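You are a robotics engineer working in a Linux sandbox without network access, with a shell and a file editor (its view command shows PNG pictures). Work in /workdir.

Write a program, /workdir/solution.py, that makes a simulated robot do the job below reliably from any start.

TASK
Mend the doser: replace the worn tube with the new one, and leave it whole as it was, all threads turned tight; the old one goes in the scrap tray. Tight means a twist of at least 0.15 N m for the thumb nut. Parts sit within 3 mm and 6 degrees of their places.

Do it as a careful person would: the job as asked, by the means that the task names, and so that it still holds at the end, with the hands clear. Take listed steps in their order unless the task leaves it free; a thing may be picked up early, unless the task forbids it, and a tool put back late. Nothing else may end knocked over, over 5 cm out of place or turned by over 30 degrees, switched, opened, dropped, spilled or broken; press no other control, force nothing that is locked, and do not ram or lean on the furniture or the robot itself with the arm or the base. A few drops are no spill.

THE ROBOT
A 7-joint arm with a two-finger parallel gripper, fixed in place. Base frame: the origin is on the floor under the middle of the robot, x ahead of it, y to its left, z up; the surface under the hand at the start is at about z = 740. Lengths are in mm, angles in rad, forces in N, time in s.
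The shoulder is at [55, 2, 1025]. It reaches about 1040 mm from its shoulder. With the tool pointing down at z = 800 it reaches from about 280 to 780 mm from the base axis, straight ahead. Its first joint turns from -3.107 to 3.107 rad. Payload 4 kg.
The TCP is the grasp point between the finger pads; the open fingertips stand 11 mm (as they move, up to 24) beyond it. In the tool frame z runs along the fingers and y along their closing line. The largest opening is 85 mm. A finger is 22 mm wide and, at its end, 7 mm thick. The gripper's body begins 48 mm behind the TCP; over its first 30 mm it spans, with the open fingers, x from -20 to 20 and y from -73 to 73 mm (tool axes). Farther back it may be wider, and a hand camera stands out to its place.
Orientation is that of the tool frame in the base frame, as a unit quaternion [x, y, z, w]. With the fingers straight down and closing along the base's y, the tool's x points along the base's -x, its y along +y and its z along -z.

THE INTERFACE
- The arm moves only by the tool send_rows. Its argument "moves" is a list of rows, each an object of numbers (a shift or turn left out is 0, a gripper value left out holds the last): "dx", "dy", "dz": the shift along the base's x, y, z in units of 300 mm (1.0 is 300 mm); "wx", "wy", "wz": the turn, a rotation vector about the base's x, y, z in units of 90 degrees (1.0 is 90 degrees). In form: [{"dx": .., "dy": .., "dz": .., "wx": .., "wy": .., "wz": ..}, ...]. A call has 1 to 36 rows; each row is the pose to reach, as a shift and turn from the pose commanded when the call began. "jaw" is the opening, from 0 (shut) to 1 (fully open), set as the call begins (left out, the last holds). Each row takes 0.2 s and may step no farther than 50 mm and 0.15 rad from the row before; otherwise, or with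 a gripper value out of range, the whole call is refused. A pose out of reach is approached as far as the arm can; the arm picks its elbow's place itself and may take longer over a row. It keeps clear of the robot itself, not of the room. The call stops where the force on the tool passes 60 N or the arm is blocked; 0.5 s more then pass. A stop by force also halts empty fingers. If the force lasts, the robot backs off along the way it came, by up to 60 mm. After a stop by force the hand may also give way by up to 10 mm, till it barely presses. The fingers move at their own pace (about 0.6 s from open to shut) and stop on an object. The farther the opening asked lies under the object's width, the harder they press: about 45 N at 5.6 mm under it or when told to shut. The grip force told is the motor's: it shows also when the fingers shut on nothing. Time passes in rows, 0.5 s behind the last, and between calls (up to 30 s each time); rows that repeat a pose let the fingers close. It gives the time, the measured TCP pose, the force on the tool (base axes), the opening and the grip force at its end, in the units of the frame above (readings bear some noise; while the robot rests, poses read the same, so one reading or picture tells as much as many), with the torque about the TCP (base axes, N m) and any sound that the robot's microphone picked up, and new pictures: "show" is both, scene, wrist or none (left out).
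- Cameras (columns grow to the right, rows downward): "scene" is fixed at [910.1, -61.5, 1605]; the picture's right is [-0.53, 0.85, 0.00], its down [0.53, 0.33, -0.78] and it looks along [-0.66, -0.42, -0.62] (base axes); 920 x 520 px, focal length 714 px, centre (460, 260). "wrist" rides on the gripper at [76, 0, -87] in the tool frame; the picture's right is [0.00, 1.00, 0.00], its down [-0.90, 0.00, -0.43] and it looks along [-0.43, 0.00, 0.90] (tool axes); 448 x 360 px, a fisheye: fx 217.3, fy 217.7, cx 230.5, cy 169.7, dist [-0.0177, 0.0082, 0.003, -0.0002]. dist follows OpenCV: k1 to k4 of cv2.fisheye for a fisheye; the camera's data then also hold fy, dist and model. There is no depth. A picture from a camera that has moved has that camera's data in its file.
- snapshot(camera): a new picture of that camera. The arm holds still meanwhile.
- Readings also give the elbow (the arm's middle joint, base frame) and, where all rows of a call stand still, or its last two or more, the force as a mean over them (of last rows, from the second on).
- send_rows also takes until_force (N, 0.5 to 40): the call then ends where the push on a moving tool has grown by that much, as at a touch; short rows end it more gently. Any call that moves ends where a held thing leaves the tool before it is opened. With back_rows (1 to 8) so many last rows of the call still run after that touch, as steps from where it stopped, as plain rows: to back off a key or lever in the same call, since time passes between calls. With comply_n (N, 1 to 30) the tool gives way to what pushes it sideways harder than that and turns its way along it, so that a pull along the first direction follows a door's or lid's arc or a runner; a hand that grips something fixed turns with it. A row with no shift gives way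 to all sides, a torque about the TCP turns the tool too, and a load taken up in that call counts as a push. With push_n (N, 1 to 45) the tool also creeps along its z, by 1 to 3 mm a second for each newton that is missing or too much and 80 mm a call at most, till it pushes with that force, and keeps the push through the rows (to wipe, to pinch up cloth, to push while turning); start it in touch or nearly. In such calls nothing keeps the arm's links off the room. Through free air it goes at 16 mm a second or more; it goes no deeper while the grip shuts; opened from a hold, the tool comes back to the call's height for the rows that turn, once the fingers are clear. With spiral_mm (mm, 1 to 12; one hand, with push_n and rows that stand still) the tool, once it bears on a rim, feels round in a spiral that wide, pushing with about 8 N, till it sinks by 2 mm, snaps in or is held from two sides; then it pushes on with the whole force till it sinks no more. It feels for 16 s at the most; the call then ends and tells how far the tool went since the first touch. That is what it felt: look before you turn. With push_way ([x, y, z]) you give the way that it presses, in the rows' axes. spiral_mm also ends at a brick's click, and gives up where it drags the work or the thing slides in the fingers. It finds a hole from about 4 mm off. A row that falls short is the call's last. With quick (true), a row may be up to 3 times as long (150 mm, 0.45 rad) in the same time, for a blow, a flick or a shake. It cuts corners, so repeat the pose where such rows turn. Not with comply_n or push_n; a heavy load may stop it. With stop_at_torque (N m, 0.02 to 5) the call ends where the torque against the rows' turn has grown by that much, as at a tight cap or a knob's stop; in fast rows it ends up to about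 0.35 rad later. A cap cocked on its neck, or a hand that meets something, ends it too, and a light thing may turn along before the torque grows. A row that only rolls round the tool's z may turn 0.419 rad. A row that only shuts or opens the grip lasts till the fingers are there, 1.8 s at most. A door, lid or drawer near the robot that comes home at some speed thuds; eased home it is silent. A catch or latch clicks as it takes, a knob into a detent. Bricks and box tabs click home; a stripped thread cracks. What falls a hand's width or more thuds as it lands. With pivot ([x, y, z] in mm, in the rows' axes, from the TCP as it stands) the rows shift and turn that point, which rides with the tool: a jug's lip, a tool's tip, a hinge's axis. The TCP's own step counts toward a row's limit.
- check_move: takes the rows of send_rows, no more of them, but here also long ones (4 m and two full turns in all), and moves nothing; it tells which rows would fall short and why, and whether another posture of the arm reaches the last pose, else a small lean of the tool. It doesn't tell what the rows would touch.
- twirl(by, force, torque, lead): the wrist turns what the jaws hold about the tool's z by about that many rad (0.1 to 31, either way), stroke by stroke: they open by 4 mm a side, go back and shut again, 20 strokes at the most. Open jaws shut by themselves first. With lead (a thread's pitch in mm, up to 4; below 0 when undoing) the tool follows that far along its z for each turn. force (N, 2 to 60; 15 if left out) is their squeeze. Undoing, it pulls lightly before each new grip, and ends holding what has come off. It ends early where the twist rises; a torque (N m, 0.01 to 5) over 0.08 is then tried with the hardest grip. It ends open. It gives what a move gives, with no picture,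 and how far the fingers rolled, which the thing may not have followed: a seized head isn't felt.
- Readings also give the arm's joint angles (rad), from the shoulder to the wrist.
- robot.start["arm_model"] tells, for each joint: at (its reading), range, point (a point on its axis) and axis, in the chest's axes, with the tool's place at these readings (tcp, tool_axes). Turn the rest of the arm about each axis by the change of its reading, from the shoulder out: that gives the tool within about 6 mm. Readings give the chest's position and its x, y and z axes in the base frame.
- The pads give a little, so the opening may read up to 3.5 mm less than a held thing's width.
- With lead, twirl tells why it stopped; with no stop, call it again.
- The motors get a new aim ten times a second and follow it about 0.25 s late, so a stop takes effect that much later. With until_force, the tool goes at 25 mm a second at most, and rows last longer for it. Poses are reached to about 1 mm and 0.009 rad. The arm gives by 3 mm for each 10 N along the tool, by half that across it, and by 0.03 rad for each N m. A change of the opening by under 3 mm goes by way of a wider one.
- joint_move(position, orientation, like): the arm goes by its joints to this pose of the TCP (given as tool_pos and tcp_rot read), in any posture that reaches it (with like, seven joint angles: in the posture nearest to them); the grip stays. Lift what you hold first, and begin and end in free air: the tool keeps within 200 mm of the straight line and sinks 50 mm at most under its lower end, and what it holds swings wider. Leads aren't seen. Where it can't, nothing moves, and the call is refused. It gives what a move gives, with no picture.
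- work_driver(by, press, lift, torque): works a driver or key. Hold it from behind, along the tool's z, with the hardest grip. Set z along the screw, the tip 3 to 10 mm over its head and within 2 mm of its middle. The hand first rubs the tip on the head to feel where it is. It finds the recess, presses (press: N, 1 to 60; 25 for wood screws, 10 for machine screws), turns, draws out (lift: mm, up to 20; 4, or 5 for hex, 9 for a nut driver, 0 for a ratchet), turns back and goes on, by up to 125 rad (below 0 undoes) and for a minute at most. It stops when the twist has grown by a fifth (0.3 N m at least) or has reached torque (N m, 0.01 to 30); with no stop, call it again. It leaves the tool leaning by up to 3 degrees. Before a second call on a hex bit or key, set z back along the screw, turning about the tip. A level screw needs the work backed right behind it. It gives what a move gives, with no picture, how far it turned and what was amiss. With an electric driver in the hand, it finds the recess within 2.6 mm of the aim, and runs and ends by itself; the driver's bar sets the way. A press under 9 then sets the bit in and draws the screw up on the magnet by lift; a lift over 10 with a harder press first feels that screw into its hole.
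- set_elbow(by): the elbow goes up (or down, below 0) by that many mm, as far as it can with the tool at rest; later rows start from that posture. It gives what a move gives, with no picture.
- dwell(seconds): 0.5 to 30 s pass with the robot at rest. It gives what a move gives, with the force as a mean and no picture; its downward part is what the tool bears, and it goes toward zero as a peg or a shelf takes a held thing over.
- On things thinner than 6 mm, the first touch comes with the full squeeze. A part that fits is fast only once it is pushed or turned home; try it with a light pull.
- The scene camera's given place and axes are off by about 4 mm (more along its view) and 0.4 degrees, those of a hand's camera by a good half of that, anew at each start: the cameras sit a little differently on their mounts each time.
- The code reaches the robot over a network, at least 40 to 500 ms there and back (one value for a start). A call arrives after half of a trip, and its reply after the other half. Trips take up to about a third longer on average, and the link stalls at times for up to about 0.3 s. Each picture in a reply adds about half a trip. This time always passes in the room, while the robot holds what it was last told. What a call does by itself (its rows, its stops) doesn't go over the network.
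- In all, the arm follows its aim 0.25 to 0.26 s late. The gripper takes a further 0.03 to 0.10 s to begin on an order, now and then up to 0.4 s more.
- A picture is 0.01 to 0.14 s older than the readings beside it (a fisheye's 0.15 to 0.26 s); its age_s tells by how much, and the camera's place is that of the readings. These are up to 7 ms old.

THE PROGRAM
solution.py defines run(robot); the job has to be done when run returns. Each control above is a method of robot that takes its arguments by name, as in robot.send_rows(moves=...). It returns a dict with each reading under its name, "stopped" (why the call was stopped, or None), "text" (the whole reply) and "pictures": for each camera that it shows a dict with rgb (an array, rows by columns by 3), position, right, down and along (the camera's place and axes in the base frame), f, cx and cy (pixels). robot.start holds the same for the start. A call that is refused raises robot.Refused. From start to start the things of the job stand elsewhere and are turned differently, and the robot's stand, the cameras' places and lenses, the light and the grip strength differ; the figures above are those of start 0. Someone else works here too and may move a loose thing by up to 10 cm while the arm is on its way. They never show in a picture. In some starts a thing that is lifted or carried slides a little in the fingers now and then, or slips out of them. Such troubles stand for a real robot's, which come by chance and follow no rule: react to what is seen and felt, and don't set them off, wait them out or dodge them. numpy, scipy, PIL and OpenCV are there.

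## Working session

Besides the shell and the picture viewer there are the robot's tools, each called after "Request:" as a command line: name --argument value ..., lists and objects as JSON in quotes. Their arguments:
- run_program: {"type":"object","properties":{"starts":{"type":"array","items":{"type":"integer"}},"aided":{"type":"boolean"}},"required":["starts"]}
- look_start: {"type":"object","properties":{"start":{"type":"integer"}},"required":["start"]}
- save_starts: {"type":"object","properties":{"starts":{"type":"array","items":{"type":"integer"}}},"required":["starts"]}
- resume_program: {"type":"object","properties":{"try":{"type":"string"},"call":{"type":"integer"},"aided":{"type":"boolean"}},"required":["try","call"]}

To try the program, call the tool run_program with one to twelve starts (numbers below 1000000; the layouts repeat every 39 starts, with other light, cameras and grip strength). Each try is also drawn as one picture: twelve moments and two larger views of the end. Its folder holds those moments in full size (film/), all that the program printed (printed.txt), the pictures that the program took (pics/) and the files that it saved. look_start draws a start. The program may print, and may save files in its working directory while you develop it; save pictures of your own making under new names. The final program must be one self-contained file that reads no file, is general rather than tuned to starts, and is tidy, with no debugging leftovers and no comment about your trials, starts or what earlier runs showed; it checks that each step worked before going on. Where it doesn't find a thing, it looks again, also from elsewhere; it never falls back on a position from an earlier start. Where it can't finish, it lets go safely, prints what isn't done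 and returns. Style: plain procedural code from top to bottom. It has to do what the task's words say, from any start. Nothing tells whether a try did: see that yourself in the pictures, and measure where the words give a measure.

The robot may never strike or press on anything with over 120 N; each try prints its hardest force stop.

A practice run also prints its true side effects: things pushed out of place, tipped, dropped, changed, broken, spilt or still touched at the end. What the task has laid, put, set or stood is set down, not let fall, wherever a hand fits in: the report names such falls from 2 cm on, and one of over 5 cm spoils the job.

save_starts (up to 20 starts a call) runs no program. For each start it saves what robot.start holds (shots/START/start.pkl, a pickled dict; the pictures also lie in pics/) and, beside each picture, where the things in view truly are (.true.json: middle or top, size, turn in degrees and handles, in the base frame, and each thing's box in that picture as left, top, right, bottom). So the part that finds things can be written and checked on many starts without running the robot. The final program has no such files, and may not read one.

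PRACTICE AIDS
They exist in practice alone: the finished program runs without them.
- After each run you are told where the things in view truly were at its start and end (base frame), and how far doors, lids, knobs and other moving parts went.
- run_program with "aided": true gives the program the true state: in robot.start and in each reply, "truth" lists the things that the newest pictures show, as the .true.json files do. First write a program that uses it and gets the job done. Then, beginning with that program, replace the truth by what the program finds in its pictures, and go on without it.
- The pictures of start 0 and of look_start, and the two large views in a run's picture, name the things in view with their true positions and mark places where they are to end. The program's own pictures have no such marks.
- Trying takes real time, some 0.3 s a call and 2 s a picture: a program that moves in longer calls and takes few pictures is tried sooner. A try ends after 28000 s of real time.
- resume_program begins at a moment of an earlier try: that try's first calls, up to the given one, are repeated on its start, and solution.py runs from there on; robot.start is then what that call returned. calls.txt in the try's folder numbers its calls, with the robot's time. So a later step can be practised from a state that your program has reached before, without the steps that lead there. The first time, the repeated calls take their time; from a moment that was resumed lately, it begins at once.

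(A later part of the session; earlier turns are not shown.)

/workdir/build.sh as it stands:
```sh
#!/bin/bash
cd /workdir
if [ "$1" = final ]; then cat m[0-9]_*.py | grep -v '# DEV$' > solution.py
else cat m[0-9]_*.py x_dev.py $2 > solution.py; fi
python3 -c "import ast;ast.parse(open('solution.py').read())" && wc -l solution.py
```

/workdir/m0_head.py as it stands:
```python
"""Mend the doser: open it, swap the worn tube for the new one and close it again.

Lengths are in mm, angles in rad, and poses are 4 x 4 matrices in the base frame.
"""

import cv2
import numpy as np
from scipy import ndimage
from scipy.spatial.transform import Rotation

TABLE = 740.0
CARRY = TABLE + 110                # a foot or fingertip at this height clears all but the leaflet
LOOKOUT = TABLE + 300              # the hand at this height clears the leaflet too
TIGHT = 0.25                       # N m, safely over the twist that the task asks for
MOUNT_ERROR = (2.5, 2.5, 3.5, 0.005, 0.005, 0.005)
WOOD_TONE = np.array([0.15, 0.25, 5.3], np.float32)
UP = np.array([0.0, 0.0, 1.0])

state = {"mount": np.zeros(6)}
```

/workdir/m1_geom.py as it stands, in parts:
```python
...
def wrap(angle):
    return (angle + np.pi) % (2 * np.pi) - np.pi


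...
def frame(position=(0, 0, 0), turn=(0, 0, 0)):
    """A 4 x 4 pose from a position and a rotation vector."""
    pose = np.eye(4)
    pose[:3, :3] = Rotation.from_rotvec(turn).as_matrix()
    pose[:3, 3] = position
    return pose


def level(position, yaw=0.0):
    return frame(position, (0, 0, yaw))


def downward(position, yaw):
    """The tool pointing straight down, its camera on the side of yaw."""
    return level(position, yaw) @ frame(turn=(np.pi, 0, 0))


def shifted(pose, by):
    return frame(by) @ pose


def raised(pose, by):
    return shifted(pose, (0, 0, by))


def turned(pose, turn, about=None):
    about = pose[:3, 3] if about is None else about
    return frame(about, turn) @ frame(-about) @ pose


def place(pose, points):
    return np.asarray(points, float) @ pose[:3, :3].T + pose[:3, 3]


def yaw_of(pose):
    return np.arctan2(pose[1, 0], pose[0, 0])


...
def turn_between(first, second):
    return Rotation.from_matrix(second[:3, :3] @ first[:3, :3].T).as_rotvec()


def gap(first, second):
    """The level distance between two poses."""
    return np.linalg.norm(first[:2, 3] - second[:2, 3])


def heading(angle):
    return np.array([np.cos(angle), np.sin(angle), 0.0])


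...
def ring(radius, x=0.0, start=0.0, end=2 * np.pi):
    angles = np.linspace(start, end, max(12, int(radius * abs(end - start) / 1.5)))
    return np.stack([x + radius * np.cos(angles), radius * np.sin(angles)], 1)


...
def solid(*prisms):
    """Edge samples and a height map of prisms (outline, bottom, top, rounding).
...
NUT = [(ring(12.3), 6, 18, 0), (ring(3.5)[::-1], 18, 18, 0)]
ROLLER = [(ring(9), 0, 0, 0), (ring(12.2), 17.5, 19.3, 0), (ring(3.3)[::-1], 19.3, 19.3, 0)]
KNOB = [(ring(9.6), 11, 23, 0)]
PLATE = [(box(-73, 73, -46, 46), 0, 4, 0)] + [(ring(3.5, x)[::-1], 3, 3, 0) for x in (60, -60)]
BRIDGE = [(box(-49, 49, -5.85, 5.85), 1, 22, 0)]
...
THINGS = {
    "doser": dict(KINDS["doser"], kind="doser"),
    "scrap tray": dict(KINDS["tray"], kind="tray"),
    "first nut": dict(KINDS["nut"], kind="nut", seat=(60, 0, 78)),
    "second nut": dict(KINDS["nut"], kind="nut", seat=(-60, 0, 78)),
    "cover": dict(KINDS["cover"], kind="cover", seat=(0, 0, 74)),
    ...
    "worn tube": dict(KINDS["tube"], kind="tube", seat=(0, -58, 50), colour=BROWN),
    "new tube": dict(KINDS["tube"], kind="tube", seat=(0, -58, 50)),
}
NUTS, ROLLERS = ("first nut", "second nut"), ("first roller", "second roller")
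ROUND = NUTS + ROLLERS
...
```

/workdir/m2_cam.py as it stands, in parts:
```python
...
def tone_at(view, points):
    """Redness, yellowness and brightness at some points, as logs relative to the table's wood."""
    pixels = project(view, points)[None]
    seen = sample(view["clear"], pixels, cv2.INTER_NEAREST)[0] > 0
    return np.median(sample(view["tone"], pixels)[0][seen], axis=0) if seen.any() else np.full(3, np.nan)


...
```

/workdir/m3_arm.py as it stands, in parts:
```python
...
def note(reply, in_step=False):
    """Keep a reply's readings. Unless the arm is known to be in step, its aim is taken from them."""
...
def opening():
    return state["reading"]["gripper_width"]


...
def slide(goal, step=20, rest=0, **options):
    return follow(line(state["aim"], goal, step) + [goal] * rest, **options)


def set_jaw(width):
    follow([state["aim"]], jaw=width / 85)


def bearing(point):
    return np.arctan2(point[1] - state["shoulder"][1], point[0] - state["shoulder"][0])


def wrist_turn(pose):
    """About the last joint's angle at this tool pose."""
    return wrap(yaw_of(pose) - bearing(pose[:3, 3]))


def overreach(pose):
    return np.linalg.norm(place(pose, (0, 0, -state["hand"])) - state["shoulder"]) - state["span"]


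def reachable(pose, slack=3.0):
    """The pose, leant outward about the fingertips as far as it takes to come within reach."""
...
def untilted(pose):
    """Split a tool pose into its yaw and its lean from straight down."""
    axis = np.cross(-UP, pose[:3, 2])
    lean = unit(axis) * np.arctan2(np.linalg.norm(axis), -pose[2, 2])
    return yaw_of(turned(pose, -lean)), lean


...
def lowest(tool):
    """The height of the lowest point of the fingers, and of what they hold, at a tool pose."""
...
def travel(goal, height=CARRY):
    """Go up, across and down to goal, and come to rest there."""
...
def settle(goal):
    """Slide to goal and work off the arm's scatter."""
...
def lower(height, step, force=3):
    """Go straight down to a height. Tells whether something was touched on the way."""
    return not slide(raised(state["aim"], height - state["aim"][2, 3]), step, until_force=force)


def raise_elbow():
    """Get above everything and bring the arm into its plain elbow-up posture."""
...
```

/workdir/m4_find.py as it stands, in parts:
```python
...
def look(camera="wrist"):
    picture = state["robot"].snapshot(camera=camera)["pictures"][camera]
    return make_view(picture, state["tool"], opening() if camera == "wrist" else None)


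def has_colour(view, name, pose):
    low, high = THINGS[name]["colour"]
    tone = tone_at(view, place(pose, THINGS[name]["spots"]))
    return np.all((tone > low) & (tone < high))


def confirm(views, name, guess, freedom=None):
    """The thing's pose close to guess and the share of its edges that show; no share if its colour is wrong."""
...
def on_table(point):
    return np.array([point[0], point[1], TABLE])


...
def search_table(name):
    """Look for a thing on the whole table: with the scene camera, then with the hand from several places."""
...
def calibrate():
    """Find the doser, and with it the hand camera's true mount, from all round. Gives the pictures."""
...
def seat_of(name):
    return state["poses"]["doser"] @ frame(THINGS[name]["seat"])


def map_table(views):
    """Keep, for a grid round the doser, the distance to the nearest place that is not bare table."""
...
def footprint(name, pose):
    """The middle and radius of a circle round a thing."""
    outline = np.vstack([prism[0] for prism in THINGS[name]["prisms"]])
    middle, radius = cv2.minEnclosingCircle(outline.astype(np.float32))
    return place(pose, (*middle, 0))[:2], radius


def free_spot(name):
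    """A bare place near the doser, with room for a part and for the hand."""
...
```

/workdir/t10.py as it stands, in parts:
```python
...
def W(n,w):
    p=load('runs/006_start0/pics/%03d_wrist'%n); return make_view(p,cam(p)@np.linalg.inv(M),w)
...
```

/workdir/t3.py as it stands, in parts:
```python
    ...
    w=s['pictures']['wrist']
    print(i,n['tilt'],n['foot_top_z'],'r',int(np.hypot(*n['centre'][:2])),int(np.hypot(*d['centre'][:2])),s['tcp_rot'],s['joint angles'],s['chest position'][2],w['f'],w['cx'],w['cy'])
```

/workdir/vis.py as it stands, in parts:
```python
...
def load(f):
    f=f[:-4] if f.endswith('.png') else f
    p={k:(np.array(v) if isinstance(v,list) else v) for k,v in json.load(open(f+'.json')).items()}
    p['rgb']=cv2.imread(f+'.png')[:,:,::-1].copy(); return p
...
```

View /workdir/v/a.png

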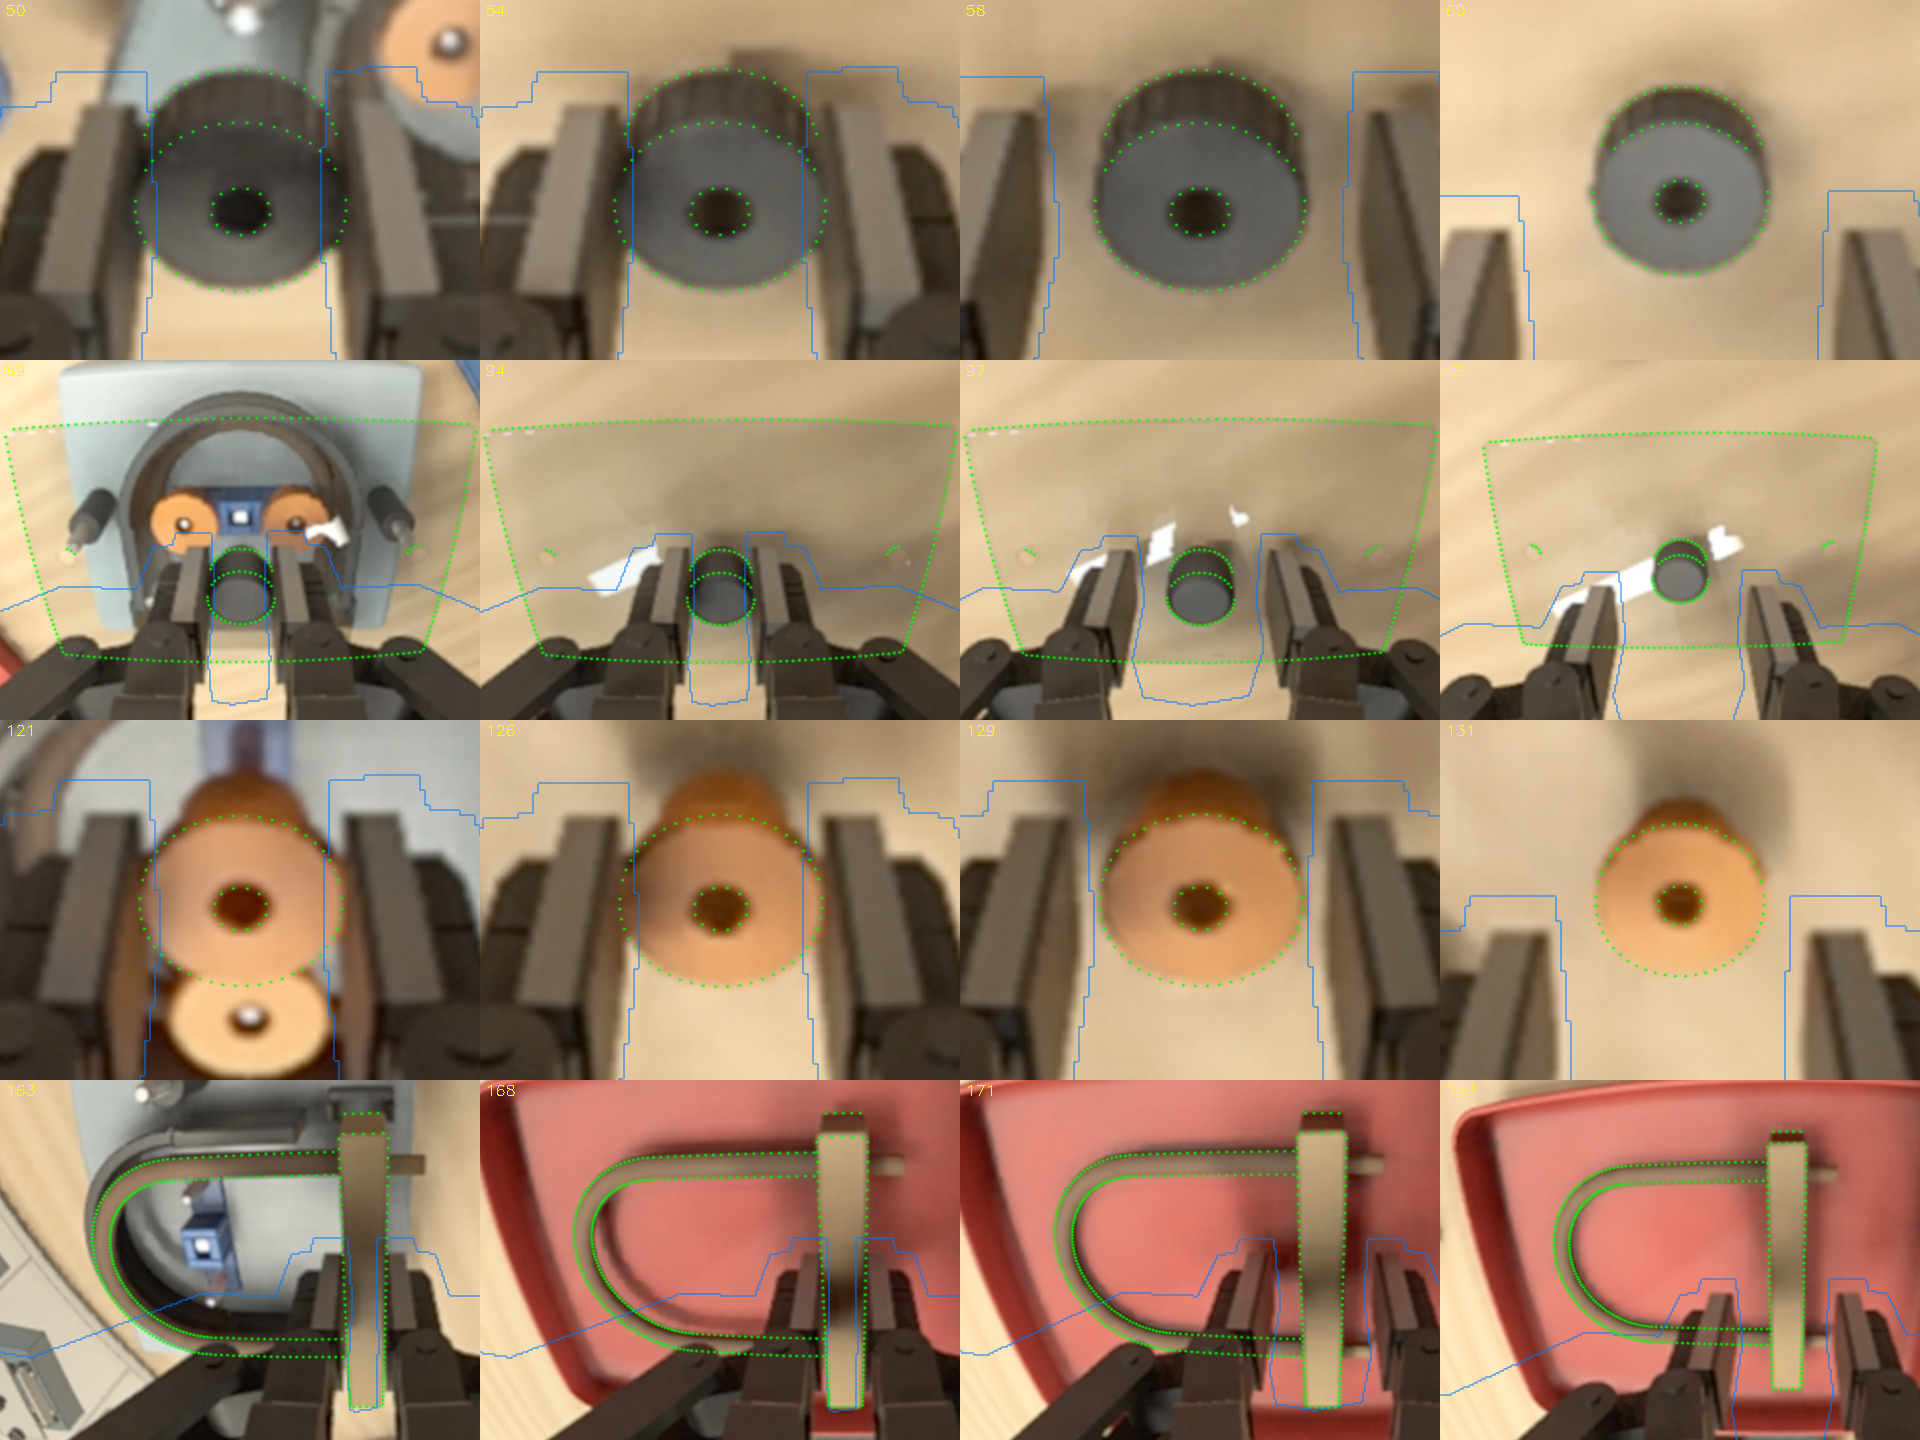

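```bash
cd /workdir && python3 - <<'E'
import re
s=open('m1_geom.py').read()
s=s.replace("ROLLER = [(ring(12.2), 17.5, 19.3, 0), (ring(3.3)[::-1], 19.3, 19.3, 0)]","ROLLER = [(ring(9), 0, 0, 0), (ring(12.2), 17.5, 19.3, 0), (ring(3.3)[::-1], 19.3, 19.3, 0)]")
s=s.replace("(ring(3.5, x)[::-1], 2, 2, 0)","(ring(3.5, x)[::-1], 3, 3, 0)")
open('m1_geom.py','w').write(s)
import json
for k in range(39):
    L=json.load(open(f'shots/{k}/pics/000_scene.true.json'))['things']
    g=lambda n:[x for x in L if x['name']==n]
    t=g('new tube'); r=g('rotor'); d=g('doser')
    print(k,(r[0]['yaw']-d[0]['yaw']) if r and d else None,(t[0]['tilt'],t[0]['foot_top_z']) if t else None,end=' | ')
E
python3 t10.py | grep -E "roller|cover"
cat > m5_job.py <<'E'
# ---------------------------------------------------------------- handling parts


def easiest(tools):
    return min(tools, key=lambda tool: abs(wrist_turn(tool)))


def grasps(name, pose):
    """The tool poses from which a part at this pose can be taken."""
    across = np.pi / 2 if name == "cover" else 0
    return [pose @ downward((0, 0, THINGS[name]["hold"]), across + half) for half in (0, np.pi)]


def best_grasp(name):
    """The grasp that leaves the wrist room for what follows."""
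    pose = seat_of(name) if name in state["fitted"] else state["poses"][name]
    if name in NUTS:
        turn = -NUT_STROKE if name in state["fitted"] else 0
        return downward(pose[:3, 3] + UP * THINGS[name]["hold"], bearing(pose[:3, 3]) + turn)
    options = grasps(name, pose)
    through = [tool for tool, later in zip(options, grasps(name, seat_of(name)))
               if max(abs(wrist_turn(tool)), abs(wrist_turn(later))) < WRIST_RANGE]
    return easiest(through or options)


def approach(name, hover):
    """Go to hover() till a picture from there shows the thing where it was expected. Gives the picture."""
    for _ in range(6):
        known = state["poses"][name]
        if not travel(hover()):
            return None
        view = look()
        if not see(view, name):
            find_again(name)
        elif gap(known, state["poses"][name]) < 8 and np.linalg.norm(turn_between(known, state["poses"][name])) < 0.2:
            return view
    raise RuntimeError(f"the {name} can't be made out from near by")


def holds(name):
    return abs(opening() - THINGS[name]["width"]) < 3.5


def take_hold(name, ideal):
    """Note how a part sits in the shut fingers: they square it up, but it keeps its lean along them."""
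    pads = frame((0, 0, 16))
    miss = np.linalg.inv(state["tool"] @ pads) @ ideal @ pads
    kept = frame(miss[:3, 3] * (1, 0, 1), turn_between(np.eye(4), miss) * (0, 1, 0))
    state["held"] = name
    state["grip"] = pads @ kept @ np.linalg.inv(ideal @ pads) @ state["poses"][name]


def check_grip(view):
    """Measure the held part's pose in the fingers. Tells whether it shows there."""
    name = state["held"]
    freedom = {"nut": (2, 2, 0.3, 0, 0, 0), "roller": (2, 2, 0.3, 0, 0, 0),
               "cover": (2, 2, 1, 0.02, 0.02, 0.05), "tube": (3, 1, 1, 0.03, 0.05, 0.03)}[THINGS[name]["kind"]]
    pose, share = confirm([view], name, view["tool"] @ state["grip"], freedom)
    if share > 0.45:
        state["grip"] = np.linalg.inv(view["tool"]) @ pose
    return share > 0.45


def let_go():
    """Open the fingers and lift them clear of the part."""
    name, state["held"] = state["held"], None
    state["poses"][name] = state["tool"] @ state["grip"]
    set_jaw(THINGS[name]["opening"])
    slide(raised(state["aim"], 30), step=10)


def reach_for(name):
    """Bring the open fingers round a part. Gives the grasp aimed at, or None if something was in the way."""
    fitted = name in state["fitted"]
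    set_jaw(THINGS[name]["opening"])
    view = approach("doser" if fitted else name, lambda: raised(best_grasp(name), 36))
    ideal = best_grasp(name)
    if fitted:
        pose, share = confirm([view], name, seat_of(name), (1, 1, 0, 0, 0, 0))
        state["poses"][name] = pose if share > 0.5 and name != "cover" else seat_of(name)
        ideal = shifted(ideal, (state["poses"][name] - seat_of(name))[:3, 3])
    goal = reachable(ideal, slack=6)
    settle(raised(goal, 21))
    lower(goal[2, 3], step=2)
    if state["tool"][2, 3] > goal[2, 3] + 3:
        slide(raised(state["aim"], 25), step=10)
        return None
    return ideal


def twirl(**options):
    return note(state["robot"].twirl(force=30, **options))["stopped"]


def pick(name):
    """Take a part from the doser or from where it lies. Tells whether it is held."""
    ideal = reach_for(name)
    if ideal is None:
        return False
    set_jaw(0)
    take_hold(name, ideal)
    if opening() < THINGS[name]["width"] - 3.5:
        let_go()
        return False
    if name in NUTS and name in state["fitted"]:
        for _ in range(6):
            if twirl(by=-31, lead=-PITCH):
                break
        if not holds(name):
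            let_go()
            return False
    slide(raised(state["aim"], THINGS[name]["depth"] + 4), step=4, until_force=12)
    state["fitted"].discard(name)
    return True


def lost():
    """Tells whether the held part has left the fingers; if so, it is looked for."""
    name = state["held"]
    if holds(name):
        return False
    state["held"] = None
    state["poses"][name] = level(on_table(state["tool"][:3, 3]), yaw_of(state["tool"] @ state["grip"]))
    find_again(name)
    return True


def set_down(pose):
    """Stand the held part at a pose. Tells whether it was seen there afterwards."""
    name = state["held"]
    goal = reachable(pose @ np.linalg.inv(state["grip"]), slack=5)
    goal = raised(goal, pose[2, 3] - lowest(goal))
    if travel(raised(goal, 30)) and not lower(goal[2, 3] + 7, step=4):
        lower(goal[2, 3] - 5, step=1)
    if lost():
        return False
    let_go()
    state["poses"][name] = pose
    return see(look(), name)


def park(name):
    """Put the held part on a free place, turned so that it can go straight into the doser from there."""
    spot = free_spot(name)
    held = state["tool"] @ state["grip"]
    turn = 0 if name in ROUND else np.clip(wrist_turn(seat_of(name) @ np.linalg.inv(state["grip"])), -1.4, 1.4)
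    pose = level(spot, yaw_of(held) + bearing(spot) + turn - untilted(state["tool"])[0])
    return set_down(shifted(pose, spot - on_table(footprint(name, pose)[0])))


def scrap_pose():
    """The pose inside the scrap tray at which the held tube is easiest to reach."""
    def effort(pose):
        tool = pose @ np.linalg.inv(state["grip"])
        return max(overreach(tool), -10) + 5 * abs(wrist_turn(tool)) + 500 * (abs(wrist_turn(tool)) > WRIST_RANGE)

    return min((state["poses"]["scrap tray"] @ level((0, 0, 4), yaw) @ frame((0, -40, 0)) for yaw in (0, np.pi)),
               key=effort)


def scrap(name):
    view = approach("scrap tray", lambda: raised(scrap_pose() @ np.linalg.inv(state["grip"]), CARRY - TABLE))
    return not lost() and view is not None and set_down(scrap_pose())


def seated_tool(name):
    """The tool's pose when the held part sits in its place."""
    seat, ungrip = seat_of(name), np.linalg.inv(state["grip"])
    if name in ROUND:
        yaw = bearing(seat[:3, 3]) + NUT_STROKE if name in NUTS else yaw_of(easiest(grasps(name, seat)))
        seat = turned(seat, UP * (yaw - yaw_of(seat @ ungrip)))
    return seat @ ungrip


def insert(name):
    """Lower the held part into its place, feeling round for the way in. Tells whether it got there."""
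    goal, depth = reachable(seated_tool(name), slack=4), THINGS[name]["depth"]
    home = goal[2, 3] + (THREAD if name in NUTS else 0)
    for attempt in range(12):
        aside = heading(2.4 * attempt) * 0.7 * np.sqrt(attempt)
        settle(shifted(goal, aside + UP * (depth + 4)))
        for force in (3, 6):
            if state["tool"][2, 3] > home + 1.5:
                lower(home - 3, step=1, force=force)
        log("INSERT", name, attempt, round(state["tool"][2, 3] - home, 1))  # DEV
        if not holds(name):
            return False
        if state["tool"][2, 3] < home + 2:
            return True
        slide(raised(state["aim"], goal[2, 3] + depth + 4 - state["aim"][2, 3]), step=5)
    return False


def tighten(name):
    for _ in range(6):
        if twirl(by=31, lead=PITCH, torque=TIGHT):
            break


def install(name):
    """Put the held part in its place on the doser. Tells whether it sits there."""
    view = approach("doser", lambda: raised(seated_tool(name), THINGS[name]["depth"] + 14))
    if lost():
        return False
    if view is None or not check_grip(view) or not insert(name):
        if not lost():
            park(name)
        return False
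    if name in NUTS:
        tighten(name)
    let_go()
    state["fitted"].add(name)
    view = look()
    see(view, "doser")
    confirm([view], name, seat_of(name), (1, 1, 2, 0, 0, 0))
    return True


def move(name, put):
    if name not in state["poses"] and name not in state["fitted"]:
        state["poses"][name] = search_table(name)
    for _ in range(6):
        if pick(name) and not lost() and put(name):
            return
    raise RuntimeError(f"the {name} would not go where it belongs")


def find_again(name):
    state["poses"][name] = search_table(name)


# ---------------------------------------------------------------- the job


def get_ready(robot):
    points = np.array(robot.start["arm_model"]["point"])
    state.update(robot=robot, shoulder=np.array([*points[0, :2], 0]) + robot.start["chest position"],
                 span=735.0, hand=309.5, mount=np.zeros(6), poses={}, taken=[], held=None,
                 fitted={*ROUND, "cover", "worn tube"})
    note(robot.start)


def look_round():
    raise_elbow()
    views = calibrate()
    map_table(views)
    for name in ("new tube", "scrap tray"):
        state["poses"][name] = search_table(name)


STEPS = [("first nut", park), ("second nut", park), ("cover", park), ("first roller", park), ("second roller", park),
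         ("worn tube", scrap), ("new tube", install), ("first roller", install), ("second roller", install),
         ("cover", install), ("first nut", install), ("second nut", install)]


def run(robot):
    get_ready(robot)
    look_round()
    for name, put in STEPS:
        move(name, put)
    slide(reachable(raised(state["aim"], 100)))
E
python3 - <<'E'
s=open('/workdir/m0_head.py').read()
s=s.replace("MOUNT_ERROR =","""PITCH = 1.0
THREAD = 6.0                       # a nut that rests on its thread stands this far above its seat
NUT_STROKE = 1.8                   # the wrist starts this far from its middle for a stroke on a nut
WRIST_RANGE = 2.25                 # beyond this turn of the wrist the elbow swings out
MOUNT_ERROR =""")
open('/workdir/m0_head.py','w').write(s)
E
cat > x_dev.py <<'E'


# ================= development only
import pickle, traceback, time, os
np.set_printoptions(suppress=True, linewidth=200)
_LOG = open('log.txt', 'w')
_D = dict(n=0, shots=[], truth=None, t=0)
RESUME = None
def log(*a): print(*a, file=_LOG, flush=True)
_TN = {'doser': 'rotor', 'scrap tray': 'scrap', 'cover': 'pump cover'}
def _true(name, pose):
    n = 'thumb nut' if name in NUTS else 'roller' if name in ROLLERS else _TN.get(name, name)
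    L = [x for x in _D['truth'] or [] if x['name'] == n]
    if not L: return ''
    mid = place(pose, {'nut': (0, 0, 9), 'roller': (0, 0, 9.5), 'cover': (0, 0, 12), 'tube': (0, 40, 10.5), 'doser': (0, 0, 60), 'tray': (0, 0, 4)}[THINGS[name]['kind']])
    x = min(L, key=lambda x: np.linalg.norm(x.get('centre', x.get('top')) - mid))
    return 'err %s yaw %.1f tilt %s' % ((mid - x.get('centre', x.get('top'))).round(1), 0 if name in ROUND else np.degrees(wrap(yaw_of(pose) - np.radians(x['yaw']))), x.get('tilt'))
def trace_fit(views, name, guess, pose, share):
    if share > 0.4 or not _D.get('searching'):
        log('     fit', name, '%.2f' % share, pose[:3, 3].round(1), 'd', (pose - guess)[:3, 3].round(1), np.degrees(turn_between(guess, pose) @ guess[:3, :3]).round(1), '' if has_colour(views[0], name, pose) else 'COLOUR %s' % tone_at(views[0], place(pose, THINGS[name]['spots'])).round(2), _true(name, pose))
class _Proxy:
    def __init__(s, r): s.r = r; s.start = r.start; s.Refused = r.Refused
    def __getattr__(s, k):
        def call(**kw):
            r = getattr(s.r, k)(**kw); _D['n'] += 1
            who = '/'.join(f.name for f in traceback.extract_stack()[:-1] if f.filename == __file__ and f.name not in ('run', 'move', 'follow', 'slide', '_run', 'w', '<module>'))
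            if k == 'snapshot':
                _D['truth'] = r.get('truth')
                _D['shots'].append(dict(n=_D['n'], who=who, pic=r['pictures'][kw['camera']], truth=r.get('truth'), w=opening(), p=state['tool'][:3, 3], R=state['tool'][:3, :3], st=pickle.loads(pickle.dumps({k: state.get(k) for k in ('mount', 'poses', 'fitted', 'held', 'grip')}))))
                log(_D['n'], who, kw['camera'])
            elif 'tool_pos' in r:
                stop = (r['stopped'] or '').replace("the force on the tool changed by as much as was asked; the commanded pose now lies on the row's line, as far along as the tool got", 'force')
                extra = [l for l in r['text'].split('\n') if l.split(':')[0] not in ('t', 'tool_pos', 'tcp_rot', 'contact_force', 'torque', 'gripper_width', 'grasp_force', 'joint angles', 'elbow', 'chest position', 'chest axes', 'mean force') and not l.startswith(('joints allow', 'stopped'))]
                log(_D['n'], who, 't%.0f' % r['t'], r['tool_pos'], 'F', np.round(r['contact_force']).astype(int), 'w', r['gripper_width'], 'q3 %.1f q7 %.1f' % (r['joint angles'][2], r['joint angles'][6]), stop, extra or '')
            return r
        return call
_search, _move, _run = search, move, run
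def search(*a, **k):
    _D['searching'] = True
    try: return _search(*a, **k)
    finally: _D['searching'] = False
def move(name, put):
    index = STEPS.index((name, put)) if (name, put) in STEPS else -1
    log('== STEP', index, name, put.__name__, 'after call', _D['n'])
    pickle.dump((index, {k: v for k, v in state.items() if k not in ('robot', 'reading')}), open('state_%d.pkl' % _D['n'], 'wb'))
    return _move(name, put)
def run(robot):
    t0 = time.time()
    try:
        if RESUME:
            get_ready(_Proxy(robot)); index, saved = pickle.load(open('/workdir/%s/state_%d.pkl' % RESUME, 'rb'))
            state.update(saved); _D['n'] = RESUME[1]
            globals().get('experiment', lambda i: [move(*s) for s in STEPS[i:]])(index)
        else: _run(_Proxy(robot))
    except Exception:
        log(traceback.format_exc()); print(traceback.format_exc()[-300:])
    finally:
        pickle.dump(_D['shots'], open('shots.pkl', 'wb')); log('real', round(time.time() - t0))
E
./build.sh dev
```

```text
0 0.0 (0, [743.0, 766.0]) | 1 0.0 (0, [743.0, 766.0]) | 2 0.0 (0, [743.0, 766.0]) | 3 0.0 (0, [743.0, 766.0]) | 4 0.0 (0, [743.0, 766.0]) | 5 0.0 (3, [738.0, 767.0]) | 6 0.0 (0, [743.0, 766.0]) | 7 0.0 (0, [743.0, 766.0]) | 8 0.0 (0, [739.0, 762.0]) | 9 0.0 (2, [742.0, 770.0]) | 10 0.0 (0, [743.0, 766.0]) | 11 0.0 (0, [743.0, 766.0]) | 12 0.0 (0, [743.0, 766.0]) | 13 0.0 (0, [743.0, 766.0]) | 14 0.0 (0, [739.0, 762.0]) | 15 0.0 (0, [743.0, 766.0]) | 16 0.0 (1, [742.0, 767.0]) | 17 0.0 (0, [739.0, 762.0]) | 18 0.0 (0, [739.0, 762.0]) | 19 0.0 (0, [743.0, 766.0]) | 20 0.0 (0, [743.0, 766.0]) | 21 0.0 (0, [743.0, 766.0]) | 22 0.0 (0, [743.0, 766.0]) | 23 0.0 (0, [743.0, 766.0]) | 24 0.0 (0, [743.0, 766.0]) | 25 0.0 (3, [742.0, 771.0]) | 26 0.0 (0, [743.0, 766.0]) | 27 0.0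 (0, [743.0, 766.0]) | 28 0.0 (0, [739.0, 762.0]) | 29 0.0 (0, [743.0, 766.0]) | 30 0.0 (0, [739.0, 762.0]) | 31 0.0 (0, [743.0, 766.0]) | 32 0.0 (0, [739.0, 762.0]) | 33 0.0 (0, [743.0, 766.0]) | 34 0.0 (0, [739.0, 762.0]) | 35 0.0 (0, [743.0, 766.0]) | 36 0.0 (0, [743.0, 766.0]) | 37 0.0 (0, [739.0, 762.0]) | 38 0.0 (0, [743.0, 766.0]) | 89 cover 0.72 [-0.5  0.9  0. ] [0.  0.  0.3] [-0.14 -0.23 -0.94] True
94 cover 0.85 [-0.4  1.   0. ] [0.  0.  0.4] [-0.16 -0.25 -0.95] True
97 cover 0.85 [-0.5  0.9  0. ] [0.  0.  0.4] [-0.17 -0.26 -0.84] True
99 cover 0.87 [0.2 0.5 0. ] [0.  0.  0.5] [-0.16 -0.25 -0.62] True
121 first roller 0.57 [-1.9 -0.1  0. ] [ 0.  0. -0.] [ 0.23  0.11 -0.27] True
126 first roller 0.57 [-1.3 -0.3  0. ] [0. 0. 0.] [ 0.28  0.21 -0.45] True
129 first roller 0.77 [-1.4 -0.3  0. ] [0. 0. 0.] [ 0.28  0.24 -0.38] True
131 first roller 0.84 [-2.2 -0.6  0. ] [ 0.  0. -0.] [ 0.27  0.29 -0.18] True
1007 solution.py
```

```bash
cd /workdir && cat > t11.py <<'E'
from t10 import *
for r,b,t in [(12.2,17.5,19.3),(12.2,18.5,19.3),(12.2,19,19),(12.4,19,19),(12.4,18.5,19),(12.3,18.7,19)]:
  out=[]
  for n,w,held in [(121,25,1),(126,25,1),(129,31,0),(131,31,0),(141,25,1),(146,25,1),(149,31,0),(151,31,0)]:
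    v=W(n,w); T=v['tool']; g=level((*T[:2,3],T[2,3]-(36.7 if n<140 else 35.4) if held else 740))
    q,sh=fit([v],solid((ring(r),b,t,0),(ring(3.3)[::-1],t,t,0)),g,(3,3,0,0,0,0),(5,3,2,2))
    out.append('%.2f %.1f'%(sh,(q-g)[:3,3]@T[:3,0]))
  print(r,b,t,out)
E
python3 t11.py; ls -la solution.py m5_job.py x_dev.py
```

```text
[ 1.08289761 -0.29388817 -1.29951038 -0.00294691  0.00159826  0.00453907] [  55.54088206 -653.09989599  740.        ] 0.7094430992736077
12.2 17.5 19.3 ['0.57 -1.6', '0.55 -1.3', '0.77 -1.5', '0.82 -2.2', '0.67 -1.4', '0.64 -0.9', '0.65 -1.3', '0.84 -1.1']
12.2 18.5 19.3 ['0.88 -1.9', '0.74 -1.5', '0.84 -1.3', '0.90 -2.1', '0.93 -1.3', '0.60 -1.1', '0.85 -1.3', '0.89 -1.0']
12.2 19 19 ['0.91 -1.7', '0.86 -1.6', '0.82 -1.3', '0.92 -2.2', '1.00 -1.2', '0.86 -1.3', '0.94 -1.3', '0.89 -1.0']
12.4 19 19 ['0.91 -1.8', '0.74 -1.5', '0.79 -1.2', '0.92 -2.1', '1.00 -1.3', '0.64 -1.3', '0.95 -1.2', '0.94 -1.0']
12.4 18.5 19 ['0.88 -2.0', '0.73 -1.6', '0.76 -1.4', '0.92 -2.2', '0.93 -1.4', '0.60 -1.1', '0.82 -1.2', '0.90 -1.1']
12.3 18.7 19 ['0.93 -1.9', '0.77 -1.6', '0.77 -1.3', '0.94 -2.2', '0.93 -1.3', '0.64 -1.4', '0.92 -1.3', '0.89 -1.1']
-rw-r--r-- 1 agent agent  9599 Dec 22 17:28 m5_job.py
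-rw-r--r-- 1 agent agent 44895 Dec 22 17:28 solution.py
-rw-r--r-- 1 agent agent  3963 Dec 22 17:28 x_dev.py
```

```bash
cd /workdir && sed -i 's/^ROLLER = .*/ROLLER = [(ring(12.2), 19, 19, 0), (ring(3.3)[::-1], 19, 19, 0)]/' m1_geom.py && python3 - <<'E'
s=open('/workdir/m3_arm.py').read()
print('ok')
E
./build.sh dev; python3 -m pyflakes solution.py 2>/dev/null | head
```

```text
ok
1007 solution.py
```

Request:
run_program --starts '[0,1,2,3]' --aided true

```text
start 0: the program ran to its end; ended at 714 s after 144 calls; force stops 0; side effects: none; picture: runs/013_start0/film.png
truly, at the start (base frame, mm): doser middle [59.0, -646.0, 784.0], turned 153.0 degrees; new tube middle [-149.0, -622.0, 754.0], turned -167.0 degrees; rotor middle [55.0, -654.0, 800.0], turned 153.0 degrees; pump cover middle [55.0, -654.0, 826.0], turned 153.0 degrees; roller middle [74.0, -663.0, 802.0], turned 153.0 degrees; roller middle [36.0, -644.0, 802.0], turned 153.0 degrees; thumb nut middle [108.0, -681.0, 827.0], turned 153.0 degrees; thumb nut middle [2.0, -626.0, 827.0], turned 153.0 degrees; worn tube middle [63.0, -638.0, 800.0], turned 153.0 degrees; scrap top [351.0, -653.0, 744.0], turned 178.0 degrees; pump barrel middle [0.0, -310.0, 791.0], turned -173.0 degrees; pump spring middle [-200.0, -350.0, 758.0], turned -168.0 degrees; blue spares tray middle [-149.0, -621.0, 744.0], turned -167.0 degrees
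truly, at the end (base frame, mm): doser middle [59.0, -646.0, 784.0], turned 153.0 degrees; new tube middle [-149.0, -622.0, 754.0], turned -167.0 degrees; rotor middle [55.0, -653.0, 800.0], turned 153.0 degrees; pump cover middle [-34.0, -444.0, 752.0], turned 142.0 degrees; roller middle [218.0, -490.0, 749.0], turned 105.0 degrees; roller middle [146.0, -438.0, 749.0], turned 101.0 degrees; thumb nut middle [86.0, -474.0, 749.0], turned 78.0 degrees; thumb nut middle [151.0, -508.0, 749.0], turned 86.0 degrees; worn tube middle [353.0, -655.0, 754.0], turned 178.0 degrees; scrap top [350.0, -653.0, 744.0], turned 178.0 degrees; blue spares tray middle [-149.0, -621.0, 744.0], turned -167.0 degrees; pump spring middle [-200.0, -350.0, 758.0], turned -168.0 degrees; glass cloth middle [-257.0, -877.0, 767.0], its own corners [[-300.0, -839.0, 741.0], [-386.0, -848.0, 746.0], [-285.0, -912.0, 741.0], [-140.0, -822.0, 751.0]], 17% lying open; pump barrel middle [0.0, -310.0, 791.0], turned -173.0 degrees; doser leaflet middle [128.0, -900.0, 873.0], turned -177.0 degrees
ile "solution.py", line 764, in reach_for
    view = approach("doser" if fitted else name, lambda: raised(best_grasp(name), 36))
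  File "solution.py", line 725, in approach
    raise RuntimeError(f"the {name} can't be made out from near by")
RuntimeError: the new tube can't be made out from near by

start 1: the program ran to its end; ended at 671 s after 146 calls; force stops 0; side effects: none; picture: runs/013_start1/film.png
truly, at the start (base frame, mm): doser middle [116.0, -580.0, 784.0], turned 166.0 degrees; new tube middle [-89.0, -723.0, 754.0], turned 177.0 degrees; rotor middle [114.0, -589.0, 800.0], turned 166.0 degrees; pump cover middle [114.0, -589.0, 826.0], turned 166.0 degrees; roller middle [134.0, -594.0, 802.0], turned 166.0 degrees; roller middle [94.0, -584.0, 802.0], turned 166.0 degrees; thumb nut middle [172.0, -603.0, 827.0], turned 166.0 degrees; thumb nut middle [56.0, -574.0, 827.0], turned 166.0 degrees; worn tube middle [118.0, -572.0, 800.0], turned 166.0 degrees; scrap top [358.0, -668.0, 744.0], turned -178.0 degrees; pump spring middle [-150.0, -450.0, 758.0], turned -168.0 degrees; pump barrel middle [50.0, -410.0, 791.0], turned -173.0 degrees
truly, at the end (base frame, mm): doser middle [116.0, -580.0, 784.0], turned 166.0 degrees; new tube middle [-89.0, -723.0, 754.0], turned 177.0 degrees; rotor middle [114.0, -589.0, 800.0], turned 165.0 degrees; pump cover middle [-239.0, -547.0, 752.0], turned 132.0 degrees; roller middle [235.0, -444.0, 749.0], turned 111.0 degrees; roller middle [289.0, -474.0, 749.0], turned 117.0 degrees; thumb nut middle [-65.0, -528.0, 749.0], turned 61.0 degrees; thumb nut middle [175.0, -428.0, 749.0], turned 103.0 degrees; worn tube middle [359.0, -670.0, 754.0], turned -178.0 degrees; scrap top [358.0, -668.0, 744.0], turned -178.0 degrees; blue spares tray middle [-89.0, -722.0, 744.0], turned 177.0 degrees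; pump spring middle [-150.0, -450.0, 758.0], turned -168.0 degrees; pump barrel middle [50.0, -410.0, 791.0], turned -173.0 degrees; glass cloth middle [-207.0, -977.0, 767.0], its own corners [[-250.0, -939.0, 741.0], [-336.0, -948.0, 746.0], [-235.0, -1012.0, 741.0], [-90.0, -922.0, 751.0]], 17% lying open; doser leaflet middle [169.0, -1002.0, 873.0], turned 177.0 degrees; scrap tray middle [358.0, -668.0, 752.0], turned -178.0 degrees
ile "solution.py", line 764, in reach_for
    view = approach("doser" if fitted else name, lambda: raised(best_grasp(name), 36))
  File "solution.py", line 725, in approach
    raise RuntimeError(f"the {name} can't be made out from near by")
RuntimeError: the new tube can't be made out from near by

start 2: the program ran to its end; ended at 503 s after 60 calls; force stops 0; side effects: dp cover is still touched; picture: runs/013_start2/film.png
truly, at the start (base frame, mm): doser middle [165.0, -569.0, 784.0], turned -139.0 degrees; new tube middle [-121.0, -590.0, 754.0], turned 36.0 degrees; rotor middle [171.0, -575.0, 800.0], turned -139.0 degrees; pump cover middle [171.0, -575.0, 826.0], turned -139.0 degrees; roller middle [187.0, -562.0, 802.0], turned -139.0 degrees; roller middle [156.0, -589.0, 802.0], turned -139.0 degrees; thumb nut middle [217.0, -536.0, 827.0], turned -139.0 degrees; thumb nut middle [126.0, -615.0, 827.0], turned -139.0 degrees; worn tube middle [160.0, -562.0, 800.0], turned -139.0 degrees; scrap top [395.0, -612.0, 744.0], turned 179.0 degrees; pump barrel middle [50.0, -310.0, 791.0], turned -173.0 degrees; scrap tray middle [395.0, -612.0, 752.0], turned 179.0 degrees
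truly, at the end (base frame, mm): doser middle [165.0, -569.0, 784.0], turned -139.0 degrees; new tube middle [-121.0, -590.0, 754.0], turned 36.0 degrees; rotor middle [171.0, -575.0, 800.0], turned -139.0 degrees; pump cover middle [172.0, -577.0, 844.0], turned -139.0 degrees; roller middle [187.0, -562.0, 802.0], turned -139.0 degrees; roller middle [156.0, -589.0, 802.0], turned -139.0 degrees; thumb nut middle [98.0, -406.0, 749.0], turned 140.0 degrees; thumb nut middle [45.0, -447.0, 749.0], turned 133.0 degrees; worn tube middle [160.0, -563.0, 800.0], turned -139.0 degrees; scrap top [395.0, -612.0, 744.0], turned 179.0 degrees; scrap tray middle [395.0, -612.0, 752.0], turned 179.0 degrees; pump barrel middle [50.0, -310.0, 791.0], turned -173.0 degrees; blue spares tray middle [-112.0, -583.0, 744.0], turned -153.0 degrees; doser leaflet middle [166.0, -904.0, 873.0], turned 179.0 degrees; pump spring middle [-150.0, -350.0, 758.0], turned -168.0 degrees
ost() and put(name):
                                     ~~~^^^^^^
  File "solution.py", line 832, in park
    spot = free_spot(name)
  File "solution.py", line 685, in free_spot
    raise RuntimeError(f"there is no room to put the {name} down")
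RuntimeError: there is no room to put the cover down

start 3: the program ran to its end; ended at 828 s after 215 calls; force stops 0; side effects: none; picture: runs/013_start3/film.png
truly, at the start (base frame, mm): doser middle [119.0, -517.0, 784.0], turned -133.0 degrees; new tube middle [-97.0, -619.0, 754.0], turned -167.0 degrees; rotor middle [126.0, -523.0, 800.0], turned -133.0 degrees; pump cover middle [126.0, -523.0, 826.0], turned -133.0 degrees; roller middle [140.0, -508.0, 802.0], turned -133.0 degrees; roller middle [111.0, -539.0, 802.0], turned -133.0 degrees; thumb nut middle [167.0, -480.0, 827.0], turned -133.0 degrees; thumb nut middle [85.0, -567.0, 827.0], turned -133.0 degrees; worn tube middle [113.0, -512.0, 800.0], turned -133.0 degrees; scrap top [391.0, -660.0, 744.0], turned 177.0 degrees; pump barrel middle [50.0, -310.0, 791.0], turned -173.0 degrees; scrap tray middle [391.0, -660.0, 752.0], turned 177.0 degrees
truly, at the end (base frame, mm): doser middle [119.0, -517.0, 784.0], turned -133.0 degrees; new tube middle [-97.0, -619.0, 754.0], turned -167.0 degrees; rotor middle [126.0, -523.0, 800.0], turned -134.0 degrees; roller middle [168.0, -326.0, 749.0], turned -71.0 degrees; roller middle [-6.0, -411.0, 749.0], turned -99.0 degrees; thumb nut middle [209.0, -656.0, 749.0], turned 148.0 degrees; thumb nut middle [318.0, -475.0, 749.0], turned 172.0 degrees; worn tube middle [380.0, -661.0, 754.0], turned 177.0 degrees; scrap top [391.0, -660.0, 744.0], turned 177.0 degrees; scrap tray middle [391.0, -660.0, 752.0], turned 177.0 degrees; pump barrel middle [50.0, -310.0, 791.0], turned -173.0 degrees; doser leaflet middle [150.0, -900.0, 873.0], turned -180.0 degrees
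ile "solution.py", line 764, in reach_for
    view = approach("doser" if fitted else name, lambda: raised(best_grasp(name), 36))
  File "solution.py", line 725, in approach
    raise RuntimeError(f"the {name} can't be made out from near by")
RuntimeError: the new tube can't be made out from near by
```

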